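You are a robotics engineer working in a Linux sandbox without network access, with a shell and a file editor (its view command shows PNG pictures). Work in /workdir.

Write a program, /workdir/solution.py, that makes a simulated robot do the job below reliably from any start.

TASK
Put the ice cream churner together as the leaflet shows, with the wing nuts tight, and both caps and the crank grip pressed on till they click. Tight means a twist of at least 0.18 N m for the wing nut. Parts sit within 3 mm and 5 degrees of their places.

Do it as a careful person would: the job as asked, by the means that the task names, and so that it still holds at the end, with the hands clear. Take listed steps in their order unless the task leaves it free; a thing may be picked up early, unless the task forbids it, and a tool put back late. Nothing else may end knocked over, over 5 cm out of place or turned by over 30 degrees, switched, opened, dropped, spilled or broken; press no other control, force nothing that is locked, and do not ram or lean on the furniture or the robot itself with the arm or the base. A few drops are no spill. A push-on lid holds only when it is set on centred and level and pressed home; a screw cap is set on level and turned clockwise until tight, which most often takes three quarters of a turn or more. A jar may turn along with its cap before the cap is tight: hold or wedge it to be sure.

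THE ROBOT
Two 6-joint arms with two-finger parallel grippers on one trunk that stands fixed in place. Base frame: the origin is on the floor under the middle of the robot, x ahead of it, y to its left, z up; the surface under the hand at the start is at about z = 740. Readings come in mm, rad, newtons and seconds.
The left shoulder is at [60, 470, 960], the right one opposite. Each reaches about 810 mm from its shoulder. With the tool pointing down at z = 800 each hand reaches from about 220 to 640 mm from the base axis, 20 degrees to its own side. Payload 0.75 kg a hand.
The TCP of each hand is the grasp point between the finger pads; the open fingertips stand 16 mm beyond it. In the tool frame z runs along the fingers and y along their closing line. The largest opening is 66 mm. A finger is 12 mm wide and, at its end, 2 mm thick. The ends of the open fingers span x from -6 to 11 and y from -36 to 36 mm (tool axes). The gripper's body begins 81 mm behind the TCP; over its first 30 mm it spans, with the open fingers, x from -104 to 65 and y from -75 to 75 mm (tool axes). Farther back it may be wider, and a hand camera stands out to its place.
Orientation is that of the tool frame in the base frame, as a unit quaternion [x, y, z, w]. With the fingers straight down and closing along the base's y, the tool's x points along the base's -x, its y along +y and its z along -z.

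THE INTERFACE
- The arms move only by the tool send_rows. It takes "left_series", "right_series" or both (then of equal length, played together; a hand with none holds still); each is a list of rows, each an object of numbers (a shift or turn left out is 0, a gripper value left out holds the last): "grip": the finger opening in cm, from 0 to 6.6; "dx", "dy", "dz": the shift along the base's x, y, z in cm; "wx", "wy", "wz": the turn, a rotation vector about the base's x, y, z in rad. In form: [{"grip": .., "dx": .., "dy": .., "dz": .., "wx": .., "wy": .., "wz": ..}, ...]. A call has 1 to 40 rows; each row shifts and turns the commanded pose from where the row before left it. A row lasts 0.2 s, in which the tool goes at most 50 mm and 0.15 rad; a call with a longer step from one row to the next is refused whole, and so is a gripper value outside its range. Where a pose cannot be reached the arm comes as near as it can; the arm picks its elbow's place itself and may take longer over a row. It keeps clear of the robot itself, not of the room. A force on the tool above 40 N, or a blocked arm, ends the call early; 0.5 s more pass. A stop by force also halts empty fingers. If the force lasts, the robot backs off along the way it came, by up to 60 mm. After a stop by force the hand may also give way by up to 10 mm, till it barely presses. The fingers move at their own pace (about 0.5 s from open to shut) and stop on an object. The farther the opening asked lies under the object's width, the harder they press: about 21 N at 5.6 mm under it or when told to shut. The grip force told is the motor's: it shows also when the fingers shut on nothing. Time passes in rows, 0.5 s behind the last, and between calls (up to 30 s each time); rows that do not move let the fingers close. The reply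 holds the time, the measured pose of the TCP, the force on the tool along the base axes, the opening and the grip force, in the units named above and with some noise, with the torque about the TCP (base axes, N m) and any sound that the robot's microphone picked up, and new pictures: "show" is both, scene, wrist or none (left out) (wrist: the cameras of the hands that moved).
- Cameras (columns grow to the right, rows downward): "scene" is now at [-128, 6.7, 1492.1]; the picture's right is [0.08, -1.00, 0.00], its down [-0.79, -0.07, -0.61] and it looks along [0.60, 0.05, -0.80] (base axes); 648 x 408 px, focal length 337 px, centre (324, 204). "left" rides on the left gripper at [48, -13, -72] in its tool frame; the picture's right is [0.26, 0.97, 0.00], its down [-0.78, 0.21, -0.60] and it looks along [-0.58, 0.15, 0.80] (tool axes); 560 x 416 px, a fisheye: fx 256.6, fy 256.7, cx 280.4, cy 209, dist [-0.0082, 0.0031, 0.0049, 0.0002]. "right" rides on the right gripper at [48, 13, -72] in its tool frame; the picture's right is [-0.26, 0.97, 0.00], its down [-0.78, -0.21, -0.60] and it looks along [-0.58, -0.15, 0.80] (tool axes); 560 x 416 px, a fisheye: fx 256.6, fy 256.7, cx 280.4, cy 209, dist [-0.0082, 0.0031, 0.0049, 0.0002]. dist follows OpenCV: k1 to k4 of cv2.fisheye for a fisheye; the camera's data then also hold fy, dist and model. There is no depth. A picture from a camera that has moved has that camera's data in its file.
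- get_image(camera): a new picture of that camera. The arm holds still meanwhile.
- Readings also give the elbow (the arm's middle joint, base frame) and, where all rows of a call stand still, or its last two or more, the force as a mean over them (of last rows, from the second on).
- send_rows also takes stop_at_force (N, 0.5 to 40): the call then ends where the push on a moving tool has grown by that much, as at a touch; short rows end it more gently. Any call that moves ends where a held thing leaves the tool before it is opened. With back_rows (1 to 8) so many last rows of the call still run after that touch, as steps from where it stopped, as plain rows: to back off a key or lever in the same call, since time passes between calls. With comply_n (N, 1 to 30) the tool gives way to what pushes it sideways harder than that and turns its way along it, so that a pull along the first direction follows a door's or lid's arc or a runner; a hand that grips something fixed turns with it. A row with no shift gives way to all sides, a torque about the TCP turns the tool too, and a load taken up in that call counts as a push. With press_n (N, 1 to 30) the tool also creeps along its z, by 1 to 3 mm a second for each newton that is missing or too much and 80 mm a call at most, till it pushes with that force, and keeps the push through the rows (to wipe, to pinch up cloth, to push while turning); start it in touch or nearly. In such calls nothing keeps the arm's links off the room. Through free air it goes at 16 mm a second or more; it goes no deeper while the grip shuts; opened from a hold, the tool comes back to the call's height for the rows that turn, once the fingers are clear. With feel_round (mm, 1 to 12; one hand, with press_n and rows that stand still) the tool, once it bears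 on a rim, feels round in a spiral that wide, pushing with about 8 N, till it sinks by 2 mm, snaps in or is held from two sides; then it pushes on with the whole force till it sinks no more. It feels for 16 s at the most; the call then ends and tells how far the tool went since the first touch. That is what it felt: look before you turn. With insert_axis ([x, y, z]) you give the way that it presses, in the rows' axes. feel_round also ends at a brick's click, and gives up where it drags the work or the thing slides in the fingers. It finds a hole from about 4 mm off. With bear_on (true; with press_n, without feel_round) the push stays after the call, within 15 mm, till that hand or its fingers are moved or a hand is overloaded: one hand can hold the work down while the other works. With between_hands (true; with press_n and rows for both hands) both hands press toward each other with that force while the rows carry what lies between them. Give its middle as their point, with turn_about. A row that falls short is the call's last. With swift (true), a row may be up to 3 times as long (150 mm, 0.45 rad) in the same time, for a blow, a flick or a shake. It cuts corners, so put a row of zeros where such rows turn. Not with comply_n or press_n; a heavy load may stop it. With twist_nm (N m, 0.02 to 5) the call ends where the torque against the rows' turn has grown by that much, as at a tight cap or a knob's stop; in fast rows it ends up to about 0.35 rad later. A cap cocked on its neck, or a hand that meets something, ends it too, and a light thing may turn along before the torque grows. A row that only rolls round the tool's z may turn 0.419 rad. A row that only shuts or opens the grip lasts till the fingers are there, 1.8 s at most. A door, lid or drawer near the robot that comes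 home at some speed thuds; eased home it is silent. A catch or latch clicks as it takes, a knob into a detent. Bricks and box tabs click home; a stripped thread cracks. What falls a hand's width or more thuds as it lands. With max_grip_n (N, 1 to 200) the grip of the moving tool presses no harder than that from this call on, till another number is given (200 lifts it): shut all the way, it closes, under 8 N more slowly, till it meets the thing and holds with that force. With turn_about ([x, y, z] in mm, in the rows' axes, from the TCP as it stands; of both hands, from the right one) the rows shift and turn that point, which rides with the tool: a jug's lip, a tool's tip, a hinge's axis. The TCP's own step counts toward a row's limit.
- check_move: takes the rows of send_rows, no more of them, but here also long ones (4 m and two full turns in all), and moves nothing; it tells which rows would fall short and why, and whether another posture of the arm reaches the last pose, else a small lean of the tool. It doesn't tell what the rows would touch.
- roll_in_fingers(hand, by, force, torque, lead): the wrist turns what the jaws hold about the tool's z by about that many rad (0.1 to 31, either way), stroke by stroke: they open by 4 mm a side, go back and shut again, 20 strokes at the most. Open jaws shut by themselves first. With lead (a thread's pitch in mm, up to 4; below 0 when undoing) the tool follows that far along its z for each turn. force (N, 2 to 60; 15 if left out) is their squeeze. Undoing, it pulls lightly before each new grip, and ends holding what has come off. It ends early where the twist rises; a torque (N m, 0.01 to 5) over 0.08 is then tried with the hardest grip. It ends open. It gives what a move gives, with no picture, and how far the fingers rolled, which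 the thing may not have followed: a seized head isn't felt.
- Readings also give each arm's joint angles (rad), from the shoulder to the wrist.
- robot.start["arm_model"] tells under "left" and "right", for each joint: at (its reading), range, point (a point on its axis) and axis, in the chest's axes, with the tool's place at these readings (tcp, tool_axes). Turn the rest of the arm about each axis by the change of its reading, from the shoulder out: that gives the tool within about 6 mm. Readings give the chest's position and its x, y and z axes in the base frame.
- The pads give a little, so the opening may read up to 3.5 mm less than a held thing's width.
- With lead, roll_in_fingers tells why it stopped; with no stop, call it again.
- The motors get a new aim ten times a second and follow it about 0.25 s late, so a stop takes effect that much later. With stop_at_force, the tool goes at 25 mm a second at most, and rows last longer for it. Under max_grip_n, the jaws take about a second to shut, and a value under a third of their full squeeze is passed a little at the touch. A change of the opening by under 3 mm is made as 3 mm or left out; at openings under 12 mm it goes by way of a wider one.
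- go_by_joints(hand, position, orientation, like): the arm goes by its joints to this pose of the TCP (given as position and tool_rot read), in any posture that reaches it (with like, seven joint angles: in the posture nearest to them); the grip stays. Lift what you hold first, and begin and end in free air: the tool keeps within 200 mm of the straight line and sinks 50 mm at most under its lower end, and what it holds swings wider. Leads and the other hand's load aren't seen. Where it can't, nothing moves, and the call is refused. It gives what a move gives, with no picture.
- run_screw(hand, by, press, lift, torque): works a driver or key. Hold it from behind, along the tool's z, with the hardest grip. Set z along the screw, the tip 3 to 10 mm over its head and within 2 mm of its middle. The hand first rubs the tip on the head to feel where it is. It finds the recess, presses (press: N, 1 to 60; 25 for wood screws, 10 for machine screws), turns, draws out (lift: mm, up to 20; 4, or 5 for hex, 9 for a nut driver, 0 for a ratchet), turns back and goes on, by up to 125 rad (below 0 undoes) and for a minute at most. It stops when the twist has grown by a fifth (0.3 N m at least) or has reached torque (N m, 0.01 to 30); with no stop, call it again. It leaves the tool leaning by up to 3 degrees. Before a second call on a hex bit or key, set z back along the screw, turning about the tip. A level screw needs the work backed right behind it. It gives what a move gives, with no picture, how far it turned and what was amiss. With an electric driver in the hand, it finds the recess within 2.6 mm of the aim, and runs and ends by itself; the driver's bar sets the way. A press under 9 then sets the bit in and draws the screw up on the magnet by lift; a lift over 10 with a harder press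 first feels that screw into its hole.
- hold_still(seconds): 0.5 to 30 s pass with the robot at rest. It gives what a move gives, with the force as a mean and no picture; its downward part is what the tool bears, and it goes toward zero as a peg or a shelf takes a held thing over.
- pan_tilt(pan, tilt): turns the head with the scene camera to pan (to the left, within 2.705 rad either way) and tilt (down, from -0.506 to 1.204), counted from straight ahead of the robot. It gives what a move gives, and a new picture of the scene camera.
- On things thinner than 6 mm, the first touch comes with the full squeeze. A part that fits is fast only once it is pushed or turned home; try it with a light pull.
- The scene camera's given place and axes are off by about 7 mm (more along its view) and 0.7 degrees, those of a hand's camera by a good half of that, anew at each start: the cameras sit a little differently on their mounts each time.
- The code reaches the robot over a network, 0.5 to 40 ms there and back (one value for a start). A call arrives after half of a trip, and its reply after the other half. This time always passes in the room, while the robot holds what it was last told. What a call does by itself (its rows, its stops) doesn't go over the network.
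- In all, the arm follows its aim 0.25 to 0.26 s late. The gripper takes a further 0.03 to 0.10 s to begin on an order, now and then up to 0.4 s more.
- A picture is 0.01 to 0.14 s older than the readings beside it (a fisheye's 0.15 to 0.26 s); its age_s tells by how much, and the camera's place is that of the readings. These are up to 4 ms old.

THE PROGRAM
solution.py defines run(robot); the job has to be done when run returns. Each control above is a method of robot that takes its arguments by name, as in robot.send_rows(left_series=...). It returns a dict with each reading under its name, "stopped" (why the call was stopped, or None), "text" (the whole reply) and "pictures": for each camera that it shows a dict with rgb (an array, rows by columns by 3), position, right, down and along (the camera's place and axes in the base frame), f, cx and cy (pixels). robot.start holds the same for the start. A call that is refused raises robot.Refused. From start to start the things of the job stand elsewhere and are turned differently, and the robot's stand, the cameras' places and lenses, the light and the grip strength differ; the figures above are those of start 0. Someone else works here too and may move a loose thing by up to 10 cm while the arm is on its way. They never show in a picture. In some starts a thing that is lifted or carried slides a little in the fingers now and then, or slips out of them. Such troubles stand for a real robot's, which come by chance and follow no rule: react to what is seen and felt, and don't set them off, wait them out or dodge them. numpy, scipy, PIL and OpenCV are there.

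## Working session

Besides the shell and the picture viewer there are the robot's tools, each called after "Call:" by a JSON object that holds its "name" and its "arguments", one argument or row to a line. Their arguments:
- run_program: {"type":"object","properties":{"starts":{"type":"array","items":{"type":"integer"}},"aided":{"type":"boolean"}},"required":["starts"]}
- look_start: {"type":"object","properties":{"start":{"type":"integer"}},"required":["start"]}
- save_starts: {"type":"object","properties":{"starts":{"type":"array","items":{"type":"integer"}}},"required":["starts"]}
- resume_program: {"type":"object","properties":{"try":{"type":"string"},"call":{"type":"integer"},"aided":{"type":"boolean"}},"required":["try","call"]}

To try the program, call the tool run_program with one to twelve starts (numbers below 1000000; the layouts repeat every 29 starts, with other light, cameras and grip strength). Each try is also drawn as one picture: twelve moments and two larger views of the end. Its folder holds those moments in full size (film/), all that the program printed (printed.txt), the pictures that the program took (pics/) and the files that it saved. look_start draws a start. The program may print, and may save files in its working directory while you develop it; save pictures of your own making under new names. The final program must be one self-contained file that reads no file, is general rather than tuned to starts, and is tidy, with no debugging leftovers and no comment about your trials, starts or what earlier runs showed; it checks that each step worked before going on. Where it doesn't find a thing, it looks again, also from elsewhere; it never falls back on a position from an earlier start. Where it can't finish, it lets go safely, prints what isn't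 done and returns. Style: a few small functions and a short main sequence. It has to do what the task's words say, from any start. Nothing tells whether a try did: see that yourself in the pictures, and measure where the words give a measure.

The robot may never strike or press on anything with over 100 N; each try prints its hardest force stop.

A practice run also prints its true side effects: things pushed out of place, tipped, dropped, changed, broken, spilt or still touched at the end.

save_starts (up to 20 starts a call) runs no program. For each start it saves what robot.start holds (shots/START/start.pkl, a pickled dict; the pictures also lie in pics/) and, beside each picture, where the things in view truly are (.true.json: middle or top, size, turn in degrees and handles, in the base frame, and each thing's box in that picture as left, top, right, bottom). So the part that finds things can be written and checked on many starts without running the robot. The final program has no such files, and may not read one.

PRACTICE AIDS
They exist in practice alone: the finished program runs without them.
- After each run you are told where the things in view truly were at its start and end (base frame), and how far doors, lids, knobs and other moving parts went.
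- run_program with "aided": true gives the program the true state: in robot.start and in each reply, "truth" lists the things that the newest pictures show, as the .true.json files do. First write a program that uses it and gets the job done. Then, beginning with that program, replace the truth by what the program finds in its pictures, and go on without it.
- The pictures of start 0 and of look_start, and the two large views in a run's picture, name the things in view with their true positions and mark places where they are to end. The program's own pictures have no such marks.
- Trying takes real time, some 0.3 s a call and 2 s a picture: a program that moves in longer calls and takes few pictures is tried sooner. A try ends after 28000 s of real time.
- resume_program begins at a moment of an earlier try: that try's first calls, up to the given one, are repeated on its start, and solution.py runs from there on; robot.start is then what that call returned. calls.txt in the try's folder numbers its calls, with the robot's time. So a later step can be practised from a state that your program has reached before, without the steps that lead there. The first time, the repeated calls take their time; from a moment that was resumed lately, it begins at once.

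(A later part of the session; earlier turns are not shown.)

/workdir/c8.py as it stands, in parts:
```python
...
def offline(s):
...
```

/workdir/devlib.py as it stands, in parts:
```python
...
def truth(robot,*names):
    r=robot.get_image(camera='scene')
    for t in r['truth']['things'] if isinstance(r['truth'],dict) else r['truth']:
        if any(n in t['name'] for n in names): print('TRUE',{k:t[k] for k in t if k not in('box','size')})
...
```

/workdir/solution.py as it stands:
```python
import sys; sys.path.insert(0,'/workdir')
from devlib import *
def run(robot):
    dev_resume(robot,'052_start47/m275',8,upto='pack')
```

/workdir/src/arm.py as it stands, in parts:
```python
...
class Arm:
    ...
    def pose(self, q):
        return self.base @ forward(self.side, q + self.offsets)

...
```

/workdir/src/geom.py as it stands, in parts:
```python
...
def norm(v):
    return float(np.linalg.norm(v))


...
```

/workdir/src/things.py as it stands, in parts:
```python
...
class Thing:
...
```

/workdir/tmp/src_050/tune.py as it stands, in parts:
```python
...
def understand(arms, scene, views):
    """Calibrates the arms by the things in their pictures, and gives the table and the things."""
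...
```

Call:
{"name": "resume_program", "arguments": {
  "try": "052_start47",
  "call": 275
}}

```text
start 47: the program ran to its end; ended at 1011 s after 121 calls; force stops 0; side effects: none; picture: runs/058_start47/film.png
truly, at the start (base frame, mm): churn tub middle [638.0, 144.0, 823.0], turned 89.0 degrees; cold pack middle [728.0, 504.0, 789.0], turned -27.0 degrees; cold pack middle [393.0, 327.0, 789.0], turned 62.0 degrees; cold pack middle [488.0, 635.0, 789.0], turned 125.0 degrees; cold pack middle [658.0, 384.0, 789.0], turned -52.0 degrees; churn can middle [549.0, 414.0, 797.0], turned 83.0 degrees; churn dasher middle [461.0, 212.0, 826.0], turned 133.0 degrees; churn lid middle [425.0, 66.0, 753.0], turned 142.0 degrees; churn bridge middle [643.0, -110.0, 772.0], turned -75.0 degrees; small gear middle [412.0, -378.0, 750.0], turned 11.0 degrees; large gear middle [368.0, -137.0, 754.0], turned 63.0 degrees; wing nut middle [481.0, -213.0, 746.0], turned 105.0 degrees; wing nut middle [501.0, -326.0, 746.0], turned 173.0 degrees; black axle cap middle [313.0, 48.0, 748.0], turned -92.0 degrees; wooden crank grip middle [388.0, -241.0, 749.0], turned 4.0 degrees
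truly, at the end (base frame, mm): churn tub middle [365.0, -62.0, 823.0], turned 142.0 degrees; cold pack middle [371.0, -114.0, 801.0], turned -84.0 degrees; cold pack middle [416.0, -54.0, 801.0], turned 8.0 degrees; cold pack middle [359.0, -11.0, 801.0], turned 98.0 degrees; cold pack middle [313.0, -68.0, 801.0], turned -173.0 degrees; churn can middle [549.0, 414.0, 797.0], turned 83.0 degrees; churn dasher middle [461.0, 212.0, 826.0], turned 133.0 degrees; churn lid middle [383.0, 496.0, 753.0], turned -12.0 degrees; churn bridge middle [643.0, -110.0, 772.0], turned -75.0 degrees; small gear middle [412.0, -378.0, 750.0], turned 11.0 degrees; large gear middle [527.0, -439.0, 754.0], turned -72.0 degrees; wing nut middle [481.0, -213.0, 746.0], turned 105.0 degrees; wing nut middle [501.0, -326.0, 746.0], turned 173.0 degrees; white shaft cap middle [341.0, -310.0, 748.0], turned -81.0 degrees; black axle cap middle [313.0, 48.0, 748.0], turned -92.0 degrees; wooden crank grip middle [388.0, -241.0, 749.0], turned 4.0 degrees
eld thing left the tool; the commanded pose is now the measured one. @ 292
  churner 0.56 [-0.36 -0.32  0.3   0.01 -0.   -0.4 ] 1
stock [('large gear', 0.61), ('lid', 0.65), ('bridge', 0.74), ('can', 0.49), ('dasher', 0.53), ('small gear', 0.62), ('rest', 0.55), ('grip', 0.68), ('white cap', 0.57), ('black cap', 0.65), ('nut', 0.55), ('nut', 0.52), ('pack', 0.61)]
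STATE 333 real 150 s cpu 14 s rss 337
carry 333 pack left inf [365.74 367.69 753.17]
raising 1.86 (np.int64(0), np.int64(28)) left
  see 336 pack 0.56 [ 0.86  0.25  0.31 -0.02  0.08  0.01]
  stub 341 0.0 [-0.82 -0.13 -2.37] 18.5
Trying again: the fingers missed the pack's stub. @ 341
STATE 344 real 172 s cpu 16 s rss 337
carry 344 pack left inf [366.52 367.93 753.42]
raising 1.86 (np.int64(0), np.int64(28)) left
  see 347 pack 0.6 [ -9.29 -12.09  -0.02  -0.22  -0.13  -1.57]
Trying again: the pack lies otherwise than thought. @ 347
STATE 347 real 177 s cpu 17 s rss 337
carry 347 pack left inf [358.44 354.82 753.32]
raising 1.32 (np.int64(0), np.int64(16)) left
  see 350 pack 0.68 [-0.31  0.3   0.17 -0.04  0.03 -0.03]
  stub 356 9.0 [ 1.62 -0.28 -3.3 ] 22.8
  raised 357 8.7 [-0.52 -1.36  3.53 -0.37  0.33  0.11]
  see 364 pack 0.56 [ 19.86 -11.1   -0.3   -0.     0.03  22.94]
STATE 364 real 206 s cpu 18 s rss 337
carry 364 pack left 2.9 [342.82 333.54 789.19]
  see 367 pack 0.57 [ 0.69 -0.34  0.03  0.09  0.01 -0.75]
  shut 21.3 21 [-0.2   0.86 -0.68] 22.8
  hold 375 0.57 [ 0.15  0.76  0.5  -0.05 -0.24 -0.2 ] 21.3
  hold 377 0.59 [-0.09 -0.01 -0.01  0.11  0.13  0.12] 21.3
  churner 0.64 [-0.22 -0.06 -0.16  0.01  0.    0.4 ] 1
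  see 377 tub 0.61 [-0.06 -0.2  -0.34  0.    0.01 -0.03]
  hold 382 0.59 [ 0.04  0.08 -0.08  0.11  0.06 -0.19] 21.3
  over 82 [-0.69  0.56 80.98  0.24 -0.06 -0.12]
  sink 69.0 [-0.66 -2.33 70.89 -0.33 -0.06 -0.32] [2.5, -4.1, 1.1]
  sink 61.0 [ 0.15  0.66 64.78  0.02 -0.1  -0.09] [-6.9, 9.7, -1.8]
  sink 48.0 [ 0.01 -0.87 49.6  -0.09 -0.08  0.1 ] [2.1, -2.8, -0.2]
  sink 29.8 [-0.22 -0.31 30.19  0.03  0.05 -0.06] [-1.0, 0.6, -2.0]
  sink 10.0 [-0.36 -0.24 11.8  -0.08 -0.05 -0.12] [0.5, 0.6, -1.8]
  sink 1.0 [ 0.19 -0.44  2.34 -0.   -0.05 -0.06] [3.6, -5.1, -0.6]
  sink -0.5 [ 1.23  0.14 -0.26 -0.05 -0.17 -0.02] [-0.3, 3.8, -1.8]
  hold 390 0.57 [-0.45  2.22  0.12  1.38  0.32 -0.22] 21.3
  home [ 0.51  2.72 -0.04  1.42  0.18 -0.25]
  churner 0.48 [ 0.28  0.11 -0.47  0.04 -0.01 -0.46] 1
  see 394 pack 0.63 [ 0.44  0.52 -1.65  0.14 -0.01 -0.06]
STATE 394 real 272 s cpu 20 s rss 337
```

```bash
cd /workdir && sed -n 290,344p src/bench.py; sed -n 1,45p src/job.py; cat src/things.py
```

```text
        trace("  stub", self.robot.n, arm.opening, miss[:3] @ pack.pose[:3, :3], arm.reply[arm.side + "_grip_force"])
        if not 6 < arm.opening < 13:
            raise Trouble("the fingers missed the pack's stub")
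        arm.trail([*tools[:-1], raised(tools[-1], 6)])
        trace("  raised", self.robot.n, arm.opening, gap(tools[-1], arm.tool) * DEG)
        for force in (18, 13):  # in an eased grip it swings down till it hangs plumb
            arm.grip(0, force)
        arm.slide(raised(tools[-1], -2))
        pack.pose = upright(*poses[way[0], -1, :2, 3], yaw_of(poses[way[0], -1]))
        self.release(arm)
        self.spot(arm, pack, "did not stand up")
        return True

    def clear_hands(self):
        """Puts back what the hands still hold, and lifts them clear."""
        for arm in self.arms:
            if arm.opening < 0.5:
                arm.held = None
            if arm.held and arm.held.movable:
                with suppress(Trouble):
                    self.rise(arm)
                    self.hover(arm, arm.held.origin @ arm.hold)
                    self.lay(arm, arm.held.origin)
            if arm.held or arm.opening < OPEN - 2:
                with suppress(Trouble):
                    self.release(arm)

    def withdraw(self):
        self.clear_hands()
        for arm in self.arms:
            with suppress(Trouble):
                self.travel(arm, arm.home())

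    def drag(self, tub, site):
        """Slides the tub toward a site by its wall or a lug, as far as one hold reaches; tells if there is a way."""
        grasps, relief = grasps_for("tub"), Relief(self.table, self.others(*self.churner))
        stages = np.array([nudged(tub.pose, gap(tub.pose, site) * share) for share in np.linspace(0, 1, 11)])
        own = grasps.own_costs(self.table, tub.pose, grasps.poses)
        own += Relief(self.table, self.churner[1:]).crowding(tub.pose @ grasps.poses, grasps.openings)
        costs = np.maximum.accumulate(grasps.efforts(self.arms, stages, grasps.poses, own, relief))
        rolls = np.stack([arm.angles(stages[:, None] @ grasps.poses)[..., 5] for arm in self.arms], 1)
        costs[abs(rolls - rolls[0]) > 3] = np.inf
        costs = costs - 1.0 * np.arange(11)[:, None, None]
        last, arm, grasp = np.unravel_index(costs.argmin(), costs.shape)
        trace("drag", last, arm, costs.min() + last)
        if not last:
            return False
        arm, self.drags = self.arms[arm], self.drags + 1
        self.seize(arm, tub, grasp)
        arm.trail(tub.pose @ inv(stages[0]) @ stages[:last + 1] @ arm.hold)
        trace("  dragged", gap(stages[last] @ arm.hold, arm.tool))
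        self.release(arm)
        if not self.track_churner([arm.look()]):
            raise Lost("the tub did not follow the hand")
        return True
from bench import *


# ---------------------------------------------------------------- the churner

NUT_SEAT, NUT_REST = POST_TOP + 8, 5.7  # the height of a tight nut, and how much higher a loose one rests on its stud
Seat = namedtuple("Seat", "base at turns entries twist asides", defaults=(0, (0, 0, 0)))
SEATS = {  # on what a part sits and where, in how many turns, the heights at which it enters, its play about z, and
    # how far along its x it has most room at each entry
    "pack": Seat("tub", (0, 0, TUB_FLOOR), 4, (78, 57, 6), 0.04, (-3, 2, 1)),
    "can": Seat("tub", (0, 0, TUB_FLOOR), 24, (96,)), "dasher": Seat("can", (0, 0, 4.3), 4, (110,)),
    "lid": Seat("can", (0, 0, 109), 24, (66, 36, 6)), "bridge": Seat("tub", (0, 0, POST_TOP), 2, (38, 16, 7)),
    "nut": Seat("tub", (POST, 0, NUT_SEAT), 4, ()), "small gear": Seat("bridge", (0, 0, 8), 4, (30, 17), 0.1),
    "large gear": Seat("bridge", (*AXLE, 9), 1, (29, 7), 0.03), "grip": Seat("large gear", (*CRANK, 8), 24, (20,)),
    "black cap": Seat("bridge", (*AXLE, 30), 24, (8,)), "white cap": Seat("bridge", (0, 0, 29), 24, (9,))}
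NOWHERE = np.zeros((0, 4, 4))
BY_THE_HUB = frame((PINCH[0], 0, 20.5), Y * np.pi)
PECKS = np.r_[[(0, 0, 0), (0, 0, 1), (0, 0, -1)], np.c_[circle(2, 5), [0, 2, -2, 1, -1]]]


def levelled(pose):
    return upright(*pose[:2, 3], yaw_of(pose), pose[2, 3])


def base_pose(bench, kind):
    base = levelled(bench.all(SEATS[kind].base)[0].pose)
    return frame(base[:3, 3], bench.all("tub")[0].pose[:3, :3]) if kind == "dasher" else base


def seats(bench, kind):
    """The poses in which a part of that kind may yet be seated."""
    base, seat = base_pose(bench, kind), SEATS[kind]
    local = [frame(seat.at) @ turn @ turned(Z, np.pi / 4 * (kind == "pack")) for turn in quarters(seat.turns)]
    if kind == "nut":
        local += [turned(Z, np.pi) @ pose for pose in local]
    taken = [thing.middle for thing in bench.all(kind) if thing.seated]
    return np.array([base @ pose for pose in local
                     if all(norm(apply(base @ pose, SHAPES[kind].middle) - middle) > 30 for middle in taken)])


def survey(bench, arm, tool):
    """Looks at the churner from both sides of a tool pose and from above it, and gives the views."""
    tool, views = bench.above(arm, tool), []
    for side in (1, -1, 0):
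        q = arm.angles(bench.above(arm, frame(tool[:3, :3] @ (-20 * abs(side), 60 * side, 0) * (1, 1, 0)) @ tool, 0))
from fit import *
from parts import *


# ---------------------------------------------------------------- finding the parts

STANDING, LYING, ON_ITS_HUB = np.eye(4), turned(X, np.pi / 2), turned(X, 1.69)
Kind = namedtuple("Kind", "count tint period starts stances")
KINDS = {  # the turn after which a kind looks the same, the turns to try, and how it may lie, as laid out first
    "tub": Kind(1, "wood", np.pi, 8, [STANDING]),
    "pack": Kind(4, "blue", 2 * np.pi, 6, [STANDING, turned(Y, np.pi / 2), turned(Y, -np.pi / 2)]),
    "large gear": Kind(1, "brass", 2 * np.pi, 1, [STANDING]), "lid": Kind(1, "white", 0, 1, [STANDING]),
    "bridge": Kind(1, "red", 2 * np.pi, 4, [STANDING]), "can": Kind(1, "dark", 0, 1, [STANDING, LYING]),
    "dasher": Kind(1, "white", np.pi / 2, 3, [STANDING, LYING @ turned(Z, np.pi / 4)]),
    "small gear": Kind(1, "brass", np.pi / 2, 1, [STANDING]), "rest": Kind(1, "wood", np.pi, 4, [STANDING]),
    "grip": Kind(1, "wood", 0, 1, [LYING, STANDING]), "white cap": Kind(1, "white", 0, 1, [STANDING, LYING]),
    "black cap": Kind(1, "dark", 0, 1, [STANDING, LYING]),
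    "nut": Kind(2, "steel", np.pi, 4, [ON_ITS_HUB, STANDING])}
CLICKING = ("grip", "black cap", "white cap")
ALIKE = {"large gear": quarters(32), "small gear": quarters(12)[:3], "pack": [STANDING, frame(Z * 96, X * np.pi)],
         **{kind: [STANDING, frame(2 * SHAPES[kind].middle, X * np.pi)] for kind in CLICKING}}
CELL = 4.0
GROUND = lattice((100, -800), (1000, 900), CELL)


class Thing:
    seated = tight = False
    score = votes = 0

    def __init__(self, kind, pose):
        self.kind, self.shape, self.pose = kind, SHAPES[kind], pose

    @property
    def middle(self):
        return apply(self.pose, self.shape.middle)

    @property
    def radius(self):
        return self.shape.points[:, 0].max()

    @property
    def length(self):
        return self.shape.points[:, 2].max()

    @property
    def movable(self):
        return not self.seated and self.kind not in ("tub", "rest")

    @property
    def done(self):
        return self.tight if self.kind in ("nut", *CLICKING) else self.seated

    @property
    def least(self):
        """The share of its edges that pictures have to show for it to count as there."""
        return {"tub": 0.28, "can": 0.28, "dasher": 0.34, "bridge": 0.32}.get(self.kind, 0.37)

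    def freedom(self, shift, swing):
        """The spread of its pose as it lies on the table, on something else or in its seat."""
        perched = self.kind == "bridge" or apply(self.pose, self.shape.points)[:, 2].min() > TABLE + 6
        loose, lying = 0.5 * (perched and not self.seated), lean_of(self.pose) > 0.7
        spins = bool(KINDS[self.kind].period or lying)
        spread = np.diag([shift, shift, shift * loose, swing * loose, swing * loose, swing * spins])
        if self.kind == "bridge" and self.seated:
            spread[3:, 3] = 0.06 * self.pose[:3, 0]
        if lying and KINDS[self.kind].period:
            spread[3:, 3] = 0.1 * self.pose[:3, 2]
        return about(self.middle - self.pose[:3, 3]) @ spread[:, spread.any(0)]

    def square_up(self):
        """Takes a nut on its side to lie with level wings, as it will between the fingers."""
        if self.kind == "nut" and lean_of(self.pose) > 0.7:
            lying = upright(0, 0, np.arctan2(self.pose[0, 2], -self.pose[1, 2]), TABLE + 7.35) @ ON_ITS_HUB
            self.pose = frame((self.middle - apply(lying, self.shape.middle)) * (1, 1, 0)) @ lying


def edge_votes(view, thing, pose, others):
    """How much a view speaks for a pose, by the edges of the thing's last solid."""
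    trace = Trace(view, Shape(thing.shape.solids[-1], spacing=0.5), pose, [(thing.shape, pose), *others], 2000)
    return (trace.misfits(1.2)[1] - 0.2) @ trace.lengths if len(trace.index) else 0


def hole_votes(view, thing, pose, others):
    """How much a view speaks for a pose of the grip or a cap, by the dark hole that only its foot has."""
    eye, rings = view.pose[:3, 3], np.r_[circle(0.12, 4), circle(0.28, 8), circle(0.6, 12)] * thing.radius
    top = apply(inv(pose), eye)[2] > 0
    points = apply(pose, level(rings, thing.length * top))
    facing, shown = unit(eye - points[0]) @ pose[:3, 2] * (2 * top - 1), sample(view.clear, view.pixels(points)) > 0
    for shape, place in others:
        shown &= ~shape.blocks(apply(inv(place), points), apply(inv(place), eye))
    if facing < 0.3 or not shown[:12].all() or shown.sum() < 16:
        return 0
    tones = sample(view.tone, view.pixels(points)).mean(1)
    darkness = 1 - np.sort(tones[:12])[2] / np.median(tones[12:][shown[12:]])
    return min(darkness - 0.1, 0.14) * (1 - 2 * top) * facing * (500 / norm(eye - points[0])) ** 2


def orient(views, thing, others=()):
    """Chooses among the poses in which a thing looks nearly alike, by all the views of it so far."""
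    if thing.kind not in ALIKE or thing.kind == "pack" and lean_of(thing.pose) < 0.7:
        return
    poses = thing.pose @ ALIKE[thing.kind]
    votes = thing.votes + np.zeros(len(poses))
    for (i, pose), view in product(enumerate(poses), views):
        if thing.kind in CLICKING:
            pose = Fit(view, thing.shape, pose, (1, 1, 0.5, 0, 0, 0), others, wide=False).pose
            votes[i] += 60 * hole_votes(view, thing, pose, others)
        votes[i] += edge_votes(view, thing, pose, others)
    thing.pose, thing.votes = poses[votes.argmax()], np.roll(votes, -votes.argmax())


def solids(things, but=None):
    return [(t.shape, t.pose) for t in things if t is not but]


def on_plan(plan, points):
    """What a plan of the ground holds at these points."""
    return sample(plan, (points[..., 1::-1] - GROUND[0, 0, ::-1]) / CELL)


class Table:
    """A plan of the table: where it is bare, and where it is open, that is clear of the leaflet."""

    def __init__(self, views):
        seen = np.sort([sample(v.colour("table") * v.clear, v.pixels(level(GROUND, TABLE))) for v in views], 0)
        self.bare = seen[-1 - len(views) // 8:].mean(0)
        bare = cv2.morphologyEx(np.uint8(self.bare > 0.4), cv2.MORPH_OPEN, np.ones((5, 5)))
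        outline = max(cv2.findContours(bare, cv2.RETR_EXTERNAL, cv2.CHAIN_APPROX_SIMPLE)[0], key=cv2.contourArea)
        self.top = cv2.fillConvexPoly(bare * 0, cv2.convexHull(outline), 1)
        hidden = (1 - bare) * (GROUND[..., 0] > 560) * np.maximum.accumulate(self.top)
        self.leaflet = cv2.morphologyEx(hidden, cv2.MORPH_OPEN, np.ones((10, 85)), borderValue=0)
        self.leaflet = np.maximum.accumulate(cv2.dilate(self.leaflet, np.ones((5, 25))) * hidden)
        self.open = self.vacant = cv2.erode(self.top * (1 - self.leaflet), np.ones((3, 3)))

    def avoid(self, point):
        """Keeps whatever covers the table near a point from being taken as room to set things down."""
        covered = cv2.morphologyEx(np.uint8(self.bare < 0.4), cv2.MORPH_OPEN, np.ones((2, 2)))
        self.vacant = self.vacant * (1 - covered * (np.linalg.norm(GROUND - point[:2], axis=2) < 125))


def unexplained(view, table, things):
    """Which pixels show neither the room nor the robot nor one of these things."""
    free = view.clear * on_plan(table.open, view.on_level(lattice((0, 0), view.clear.shape, 1)[..., ::-1], TABLE))
    for thing in things:
        for solid in thing.shape.solids:
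            pixels = view.pixels(apply(thing.pose, solid.ends[:, 0]))
            if abs(pixels).max() < 1500:
                cv2.fillConvexPoly(free, cv2.convexHull(np.int32(pixels)), 0)
    return np.float32(cv2.erode(free, np.ones((3, 3))))


def guesses(views, table, kind, known, stance, shaded):
    """Poses on the table in which a thing of that kind would cover its colour, the best first."""
    shape, rng = SHAPES[kind], np.random.default_rng(0)
    body = shape.filling[:60] if kind != "can" else level(np.r_[circle(38, 12), circle(15, 4)], 114)
    height = TABLE - apply(stance, shape.points)[:, 2].min() + 12 * (kind == "bridge")
    lying = frame((*-apply(stance, body).mean(0)[:2], height)) @ stance
    body, outline = apply(lying, body), apply(lying, shape.points)
    ring = outline[(outline[:, :2] @ circle(1, 12).T).argmax(0)] + level(circle(7, 12), 0)
    masks = [unexplained(view, table, known) for view in views]
    layers = [np.dstack([view.colour(KINDS[kind].tint, shaded) * mask, mask]) for view, mask in zip(views, masks)]

    def paint(points):
        like, seen = sum(sample(layer, view.pixels(points)) for view, layer in zip(views, layers)).T
        return (like / (seen + 0.3 * np.sqrt(len(views)))).T

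    def merit(places):
        turns, shifts = Rotation.from_rotvec(places[:, 2:] * -Z).as_matrix(), level(places[:, None, :2], 0)
        return paint(body @ turns + shifts).mean(1) * (0.1 + on_plan(table.bare, ring @ turns + shifts).mean(1))

    size = np.linalg.norm(body[:, :2], axis=1).mean()
    heat = cv2.GaussianBlur(paint(level(GROUND, body[:, 2].mean())), (0, 0), size / CELL / 2) * table.open
    peaks = np.argwhere((heat == cv2.dilate(heat, np.ones((int(size / 3) + 5,) * 2))) & (heat > 0.04))
    found = []
    for cell in peaks[np.argsort(-heat[tuple(peaks.T)])][:8]:
        places = np.c_[GROUND[tuple(cell)] + rng.normal(0, 2 + size / 4, (300, 2)), rng.uniform(0, 7, 300)]
        places = np.repeat(places[np.argsort(-merit(places))[:10]], 20, 0) + rng.normal(0, (2, 2, 0.1), (200, 3))
        merits = merit(places)
        found.append((merits.max(), upright(*places[merits.argmax()], 0) @ lying))
    return sorted(found, key=lambda guess: -guess[0])


def best_views(views, thing, count):
    """The views that show most of the thing."""
    points = apply(thing.pose, thing.shape.filling[:30])
    shown = [sample(v.clear, v.pixels(points)).mean() ** 2 / norm(v.pose[:3, 3] - thing.middle) for v in views]
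    return [views[i] for i in np.argsort(shown)[::-1][:count]]


def settle(views, thing, others, shift, swing, all_round=False):
    """Fits a thing to the views, if asked from several turns about its middle, and tells how well it fits."""
    views, fits, kind = best_views(views, thing, 4), [], KINDS[thing.kind]
    period, starts = (2 * np.pi, 2 * kind.starts) if lean_of(thing.pose) > 0.7 else (kind.period, kind.starts)
    for angle in np.arange(starts if all_round else 1) * period / starts:
        start = Thing(thing.kind, frame(thing.middle, Z * angle) @ frame(-thing.middle) @ thing.pose)
        fits.append(Fit(views, thing.shape, start.pose, start.freedom(shift, swing), solids(others, thing)))
    best = max(fits, key=lambda fit: fit.score)
    unhidden = sum(len(Trace(view, thing.shape, best.pose).index) for view in views)
    thing.pose, thing.score = best.pose, best.score * min(1, best.seen / (0.6 * unhidden + 1))
    return thing.score


def find(views, table, kind, known, stances, shaded=False):
    """One more thing of a kind, or None if the views show none."""
    found = []
    for stance in stances:
        options, tried = guesses(views, table, kind, known, stance, shaded), []
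        for merit, pose in options:
            if merit > 0.4 * options[0][0] and not any(thing.score > 0.52 for _, thing in tried):
                thing = Thing(kind, pose)
                score = settle(views, thing, known, 8, 0.25, all_round=True)
                tried.append((merit * score ** 3 * (1.4 if stance is stances[0] else 1), thing))
        found += tried
    thing = max(found, key=lambda pair: pair[0], default=(0, None))[1]
    return thing if thing and thing.score > thing.least + 0.03 else None
```

```bash
cd /workdir && export OMP_NUM_THREADS=1 OPENBLAS_NUM_THREADS=1; cat c8.py; cat src/tune.py; cat devlib.py; cat build.py; rm -rf tmp/src_058; cp -r src tmp/src_058
```

```text
from c4 import *
from tune import *
import surv
def offline(s):
    arms={}
    for side in SIDES:
        a=arms[side]=Arm.__new__(Arm); a.side=side; a.mount=camera_mount(side); a.correct(np.zeros(12))
    V=[]
    for side,q,op,pic in surv.survey(s):
        v=View(pic)
        if side!='scene': mask_fingers(v,camera_mount(side),op); v.arm,v.q=arms[side],q
        V.append(v)
    return list(arms.values()),V
if __name__=='__main__':
  for s in map(int,sys.argv[1:]):
    t0=time.time(); arms,V=offline(s); table,things=understand(arms,V[0],V[1:]); T=[Thing(k,p) for k,p in truth(s)]
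    a=np.array([f.middle[:2] for f in things]); b=np.array([min((t for t in T if t.kind==f.kind),key=lambda t:norm(t.middle-f.middle)).middle[:2] for f in things])
    ok=np.linalg.norm(a-b,axis=1)<15; c=b[ok].mean(0); za=(a-c)@[1,1j]; zb=(b-c)@[1,1j]; sh=(za-zb)[ok].mean(); k=((za-sh)*zb.conj())[ok].sum()/(abs(zb[ok])**2).sum()
    print(s,len(things),'shift %.1f %.1f scale %.4f rot %.2f'%(sh.real,sh.imag,abs(k),np.angle(k)*57.3),'res',np.round(abs(za-sh-k*zb),1),'%.0fs'%(time.time()-t0))
    print('    nuts',[(round(lean_of(t.pose)*57.3),round(np.arcsin(t.pose[2,0])*57.3),round(apply(t.pose,t.shape.points)[:,2].min()-740,1)) for t in things if t.kind in('nut','bridge')])
    import devlib; devlib.Saver(open(f'tmp/w{s}.pkl','wb')).dump((arms,table,things))
    for arm in arms:
        r=np.array([gap(v.pose,arm.pose(v.q)@arm.mount) for v in V if v.arm is arm])*DEG
        print('   ',arm.offsets*57.3,arm.errors[6:]*DEG,'m',gap(camera_mount(arm.side),arm.mount)*DEG,'r %.2f %.2f'%(np.sqrt((r[:,:3]**2).mean()),np.sqrt((r[:,3:]**2).mean())))
from things import *
from arm import *


# ---------------------------------------------------------------- calibration

ERRORS = np.array([0.05] * 6 + [3, 3, 3, 0.006, 0.006, 0.001])
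SURVEY = [(0.15, 290, 1000, 0, -0.3, 0), (0.05, 420, 1030, 0.35, 0.5, 0), (-0.45, 440, 1010, 0.35, 1.2, -0.9),
          (-0.5, 340, 980, 0, 2.5, 0), (-0.75, 520, 1040, 0.5, 0, 0), (-0.85, 450, 990, 0.35, -1.3, 1.2),
          (-1.1, 500, 980, 0.15, -0.4, 0), (-0.7, 360, 1020, 0.25, -2.4, -1.4)]
WANDER = np.repeat([0.8, 0.003], 3)


def find_mount(arm, views):
    """Finds how the camera sits on the hand, from the edges of the open fingers."""
    plain = [View(view.picture, camera_mount(arm.side)) for view in views]
    knuckles = [(fingers(OPEN, tuple(KNUCKLE)), np.eye(4))]
    fit = Fit(plain, fingers(OPEN), np.eye(4), camera_spread(plain[0], np.eye(4), 4, 0.007), knuckles)
    arm.mount = inv(fit.pose) @ camera_mount(arm.side)


def align(view, things, shift, swing):
    """Corrects the pose of a view by the things in it."""
    group = Shape(*[Placed(solid, thing.pose) for thing in things for solid in thing.shape.solids], spacing=3)
    fit = Fit(view, group, np.eye(4), camera_spread(view, np.eye(4), shift, swing))
    view.pose = inv(fit.pose) @ view.pose


def calibrate(arms, views, things):
    """Adjusts the arms' errors, the views' poses and the things' poses to each other."""
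    sizes = [12] * len(arms) + [6] * len(views) + [t.freedom(1, 1).shape[1] for t in things]
    slot = dict(zip(arms + views + things, np.split(np.eye(sum(sizes)), np.cumsum(sizes))))
    traces = [(v, t, Trace(v, t.shape, t.pose, solids(things, t), 120)) for v in views for t in things]
    for reach in (3, 3, 2, 2, 1.5, 1.2):
        terms = [(slot[arm], np.diag(ERRORS ** -2), -arm.errors / ERRORS ** 2) for arm in arms]
        for view in views:
            rows, weights = slot[view], np.repeat([8, 0.012], 3) ** -2
            miss = gap(view.pose, View.stated(view.picture))
            if view.arm:
                side, q = view.arm.side, view.q + view.arm.offsets
                joints = about(forward(side, q)[:3, 3] - view.pose[:3, 3]) @ jacobian(side, q)
                rows = rows - np.c_[joints, about(shoulder(side) - view.pose[:3, 3])] @ slot[view.arm]
                miss = gap(view.pose, view.arm.pose(view.q) @ view.arm.mount)
                weights = WANDER ** -2 / (1 + norm(miss / WANDER) ** 2 / 25)
            terms.append((rows, np.diag(weights), weights * miss))
        for view, thing, trace in traces:
            if len(trace.index) > 11:
                trace.move_to(thing.pose)
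                known, pull = trace.evidence(reach)
                depth = np.r_[thing.middle - view.pose[:3, 3], 0, 0, 0] * 0.03
                blind = np.eye(6) - np.outer(known @ depth, depth) / (depth @ known @ depth + 8)
                known, pull = blind @ known, blind @ pull
                carried = about(view.pose[:3, 3] - thing.pose[:3, 3]) @ slot[view]
                terms.append((thing.freedom(1, 0.02) @ slot[thing] - carried, known / 8, pull / 8))
        step = np.linalg.solve(sum(rows.T @ known @ rows for rows, known, _ in terms) + np.eye(sum(sizes)) / 100,
                               sum(rows.T @ pull for rows, _, pull in terms))
        for arm in arms:
            arm.correct(arm.errors + slot[arm] @ step)
        for view in views:
            view.pose = nudged(view.pose, slot[view] @ step)
        for thing in things:
            thing.pose = nudged(thing.pose, thing.freedom(1, 0.02) @ slot[thing] @ step)


def find_all(views, table, kinds, things, fallen=False):
    """Adds to the known things those that are missing."""
    for shaded, kind in product((False, True), kinds):
        while sum(thing.kind == kind for thing in things) < KINDS[kind].count:
            thing = find(views, table, kind, things, KINDS[kind].stances[:None if fallen else 1], shaded)
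            if not thing:
                break
            things.append(thing)
    return things


def understand(arms, scene, views):
    """Calibrates the arms by the things in their pictures, and gives the table and the things."""
    things = sorted(find_all([scene], Table([scene]), list(KINDS)[:5], []), key=lambda thing: -thing.score)
    things = things[:4] + [thing for thing in things[4:] if thing.score > 0.47]
    if not things:
        raise Lost("no parts are to be seen")
    for arm in arms:
        find_mount(arm, [view for view in views if view.arm is arm][:3])
    for swing in (0.05, 0.012):
        for view in views:
            view.pose = view.arm.pose(view.q) @ view.arm.mount
            align(view, things, 100 * swing + 3, swing)
        calibrate(arms, [scene] + views, things)
    for view in views:
        view.pose = view.arm.pose(view.q) @ view.arm.mount
    table = Table([scene] + views)
    things = find_all([scene] + views, table, KINDS, [])
    for thing in things:
        orient(best_views(views, thing, 6), thing, solids(things, thing))
    calibrate(arms, [scene] + views, things)
    table = Table([scene] + views)
    for bridge in (thing for thing in things if thing.kind == "bridge"):
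        table.avoid(bridge.middle)
    return table, things


def tour(robot, arms, move, round_=0):
    """Looks the table over with the head and with both hands, from other places in each round."""
    views = []
    for arm in arms:
        move(arm, arm.home())
    scene = View(robot.pan_tilt(pan=0, tilt=0.9)["pictures"]["scene"])
    for arm in arms:
        for stance in SURVEY:
            move(arm, arm.over(*stance + np.sin(2.0 * round_) * np.array([0.14, 0, 0, 0, 0.45, 0])))
            views.append(arm.look())
        move(arm, arm.home())
    return scene, views
"""dev: counting robot, state save/load"""
import sys,os; os.environ['OMP_NUM_THREADS']='1'; os.environ['OPENBLAS_NUM_THREADS']='1'
sys.path.insert(0,'/workdir/src')
import pickle, numpy as np
np.set_printoptions(precision=2,suppress=True,linewidth=170)
DEG=np.array([1,1,1,57.3,57.3,57.3])
class Counted:
    def __init__(s,robot,n=0): s.__dict__.update(r=robot,n=n,start=robot.start,Refused=robot.Refused)
    def __getattr__(s,k):
        f=getattr(s.r,k)
        def call(**kw):
            s.n+=1
            if s.n>getattr(Counted,'LIMIT',1e9): raise SystemExit('call limit')
            return f(**kw)
        return call
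class Saver(pickle.Pickler):
    def persistent_id(s,o):
        from shapes import Shape
        from parts import SHAPES
        if isinstance(o,Counted): return 'robot'
        if isinstance(o,Shape):
            for k,v in SHAPES.items():
                if v is o: return k
def save(robot,name,state):
    with open(f'{name}.state','wb') as f: Saver(f).dump((robot.n,state))
    print('saved',name,'call',robot.n)
def load(robot,path):
    from parts import SHAPES
    r=Counted(robot) if robot else None
    class L(pickle.Unpickler):
        def persistent_load(s,k): return r if k=='robot' else SHAPES[k]
    n,state=L(open('/workdir/runs/'+path+'.state','rb')).load()
    if r: r.n=n
    if hasattr(state,'things'): state.__dict__.setdefault('clues',[]); import itertools; state.__dict__.setdefault('depths',itertools.cycle((0.5,-0.7,1.6))); state.__dict__.setdefault('drags',0); state.__dict__.setdefault('site',state.all('tub')[0].pose); [a.__dict__.setdefault('pressed',None) for a in state.arms]
    return r,state
def truth(robot,*names):
    r=robot.get_image(camera='scene')
    for t in r['truth']['things'] if isinstance(r['truth'],dict) else r['truth']:
        if any(n in t['name'] for n in names): print('TRUE',{k:t[k] for k in t if k not in('box','size')})
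def log_views(bench):
    """every wrist view goes to views.pkl with the calibrated poses"""
    from arm import Arm
    plain=Arm.look
    def look(arm):
        v=plain(arm)
        with open('views.pkl','ab') as f:
            pickle.dump(dict(n=arm.robot.n,side=arm.side,picture=v.picture,pose=v.pose,tool=v.tool,mount=arm.mount,opening=arm.opening,q=arm.q,
                 held=arm.held and arm.held.kind,hold=arm.hold,things=[(t.kind,t.pose) for t in bench.things],truth=arm.reply.get('truth')),f)
        return v
    Arm.look=look
    send=Arm.send
    def logged(arm,aims,*a,**k):
        q0=arm.q
        held=arm.held and arm.held.kind
        try: send(arm,aims,*a,**k)
        finally:
            r=arm.reply
            if 'heard:' in r['text']: print('  HEARD',arm.robot.n,r['text'].partition('heard:')[2])
            with open('sends.pkl','ab') as f:
                pickle.dump(dict(n=arm.robot.n,side=arm.side,aims=aims,q0=q0,q=arm.q,t=r['t'],w=np.r_[r[arm.side+'_wrist_force'],r[arm.side+'_moment']],held=held,stopped=arm.stopped,trim=arm.trim.copy(),text=r['text']),f)
    Arm.send=logged
def records(path):
    out=[]
    with open(f'/workdir/runs/{path}.pkl','rb') as f:
        while True:
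            try: out.append(pickle.load(f))
            except EOFError: return out
def views(run):
    from view import View
    from hand import mask_fingers
    out={}
    with open(f'/workdir/runs/{run}/views.pkl','rb') as f:
        while True:
            try: d=pickle.load(f)
            except EOFError: return out
            v=View(d['picture'],d['pose']); mask_fingers(v,d['mount'],d['opening']); v.__dict__.update({k:d[k] for k in d if k not in('picture','pose')}); out[d['n']]=v
def world(s):
    """calibrated survey of run 015: arms, table, things, views"""
    from c8 import offline
    from parts import SHAPES
    class L(pickle.Unpickler):
        def persistent_load(s,k): return SHAPES[k]
    arms,table,things,poses=L(open(f'/workdir/tmp/w{s}.pkl','rb')).load()
    _,V=offline(s)
    for v,p in zip(V,poses): v.pose=p
    return arms,table,things,V
def hooks(r,troubles):
    import job,time
    count=[0]; t0=time.time(); last=[-1]
    def keep(bench):
        if r.n!=last[0]:
            last[0]=r.n
            with open(f'm{r.n}.state','wb') as f: Saver(f).dump((r.n,bench))
            import resource; print('STATE',r.n,'real %.0f s cpu %.0f s rss %d'%(time.time()-t0,time.process_time(),resource.getrusage(0).ru_maxrss/1000),flush=True)
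    def say(*a,**k):
        print(*a,'@',r.n,flush=True)
        if a and str(a[0]).startswith('Trying') and 'otherwise' not in a[0]:
            count[0]+=1
            if count[0]>troubles: raise SystemExit
    job.keep=keep; job.print=say
def dev_run(robot,troubles=10):
    """full job with logging; gives up after so many troubles"""
    import job
    r=Counted(robot); hooks(r,troubles)
    def watch(bench):
        log_views(bench)
        print('things',[(t.kind,float(round(t.score,2))) for t in bench.things])
    job.watch=watch
    try: job.run(r)
    except SystemExit: print('GAVE UP (dev limit)')
def dev_resume(robot,path,troubles=5,upto=None,lost=False):
    """the rest of the job from a saved state"""
    import job
    r,bench=load(robot,path); log_views(bench); hooks(r,troubles)
    steps=list(job.SEATS)
    try:
        if lost: bench.take_stock()
        for k in steps:
            if not job.persist(bench,k): print('FAILED',k); break
            if k==upto: break
        for arm in bench.arms: bench.travel(arm,arm.home())
    except SystemExit: print('GAVE UP (dev limit)')
def load_at(robot,path,call):
    """a saved state, with the arms as they were after a later call of that run"""
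    r,bench=load(robot,path); r.n=call
    for arm in bench.arms:
        R=[d for d in records(path.split('/')[0]+'/sends') if d['side']==arm.side and d['n']<=call]
        arm.note(robot.start)
        if R: arm.aim,arm.trim=R[-1]['aims'][-1],R[-1]['trim']
    return r,bench
def true_packs(reply):
    T=reply['truth']['things'] if isinstance(reply['truth'],dict) else reply['truth']
    return [t for t in T if 'pack' in t['name']]
"""build.py [OUT]: joins src/ into one file without the dev lines"""
import re,sys,ast
ORDER='geom shapes view fit kine hand parts arm things tune plan bench job'.split()
HEAD='''"""Puts the ice cream churner together as its leaflet shows.

The hands' cameras find the parts by fitting their shapes to the pictures, which also calibrates the arms.
The tub is slid to where both arms reach it, and the parts are fitted in the leaflet's order, each one checked.
Lengths are in mm, angles in rad, and poses are 4 by 4 matrices in the base frame.
"""
'''
out=[]
for name in ORDER:
    lines=[l for l in open(f'src/{name}.py').read().split('\n') if not re.match(r'from \w+ import \*',l) and not l.endswith('# DEV') and not re.match(r'\s*trace\(',l)]
    out.append('\n'.join(lines).strip('\n'))
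text=HEAD+re.sub(r'\n{4,}','\n\n\n','\n\n\n'.join(out))+'\n'
tree=ast.parse(text); names=[]
for n in tree.body:
    if isinstance(n,(ast.FunctionDef,ast.ClassDef)): names.append(n.name)
    elif isinstance(n,ast.Assign): names+=[x.id for t in n.targets for x in ast.walk(t) if isinstance(x,ast.Name)]
print('twice:',{n for n in names if names.count(n)>1},'unused:',[n for n in names if len(re.findall(r'\b'+n+r'\b',text))<2 and n!='run'])
print('long:',[i+1 for i,l in enumerate(text.split('\n')) if len(l)>120],'dev:',re.findall(r'robot\.n\b|DEG|DEV',text),text.count('\n'),'lines')
open(sys.argv[1] if len(sys.argv)>1 else 'tmp/final.py','w').write(text)
```

```bash
cd /workdir && export OMP_NUM_THREADS=1 OPENBLAS_NUM_THREADS=1; cat surv.py; ls runs | grep 015; cat > o4.py <<'E'
from c8 import *
for s in map(int,sys.argv[1:]):
    t0=time.time(); arms,V=offline(s); table,things=understand(arms,V[0],V[1:]); T=[Thing(k,p) for k,p in truth(s)]
    out=[]
    for f in things:
        if f.kind in CLICKING:
            t=min((t for t in T if t.kind==f.kind),key=lambda t:norm(t.middle-f.middle))
            out.append((f.kind,round(float(f.pose[:3,2]@t.pose[:3,2]),2),np.round(f.votes,1).tolist()))
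    print(s,len(things),out,'%.0fs'%(time.time()-t0),flush=True)
E
(python3 o4.py 0 2 4 > tmp/o4a.txt 2>&1 &) ; python3 o4.py 1 3 5; sleep 5; cat tmp/o4a.txt
```

```text
"""dev: load survey logs"""
from calib import *
from arm import *
from parts import *
from layouts import layout
from tru import true_pose
def survey(s,run='015'):
    return pickle.load(open(f'/workdir/runs/{run}_start{s}/log.pkl','rb'))
if __name__=='__main__':
    L=survey(int(sys.argv[1]))
    sheet([cv2.resize(l[3]['rgb'][...,::-1],(420,312),interpolation=cv2.INTER_AREA) for l in L[1:]],cols=4)
    cv2.imwrite('tmp/b.png',cv2.resize(L[0][3]['rgb'][...,::-1],None,fx=2,fy=2,interpolation=cv2.INTER_CUBIC))
015_start0
015_start1
015_start10
015_start11
015_start13
015_start2
015_start3
015_start4
015_start6
015_start7
015_start8
015_start9
1 17 [('grip', -0.01, [195.2, 189.5]), ('white cap', 1.0, [162.7, 54.5]), ('black cap', 1.0, [167.0, 66.9])] 56s
3 17 [('grip', -0.01, [261.4, 197.0]), ('white cap', 1.0, [205.8, 88.4]), ('black cap', 1.0, [179.0, 68.5])] 49s
0 17 [('grip', 0.01, [255.8, 247.1]), ('white cap', 1.0, [168.6, 84.2]), ('black cap', 1.0, [164.0, 66.1])] 49s
2 16 [('grip', -0.01, [305.0, 268.4]), ('white cap', 1.0, [171.6, 84.3]), ('black cap', 1.0, [238.2, 106.0])] 50sTraceback (most recent call last):
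  File "/workdir/o4.py", line 3, in <module>
    t0=time.time(); arms,V=offline(s); table,things=understand(arms,V[0],V[1:]); T=[Thing(k,p) for k,p in truth(s)]
                           ~~~~~~~^^^
  File "/workdir/c8.py", line 9, in offline
    for side,q,op,pic in surv.survey(s):
                         ~~~~~~~~~~~^^^
  File "/workdir/surv.py", line 8, in survey
    return pickle.load(open(f'/workdir/runs/{run}_start{s}/log.pkl','rb'))
                       ~~~~^^^^^^^^^^^^^^^^^^^^^^^^^^^^^^^^^^^^^^^^^^^^^^
FileNotFoundError: [Errno 2] No such file or directory: '/workdir/runs/015_start5/log.pkl'
```

```bash
cd /workdir && cat tmp/dev_stub.py && cp tmp/dev_stub.py solution.py
```

```text
import sys; sys.path.insert(0,'/workdir')
from devlib import *
def run(robot): dev_run(robot,troubles=12)
```

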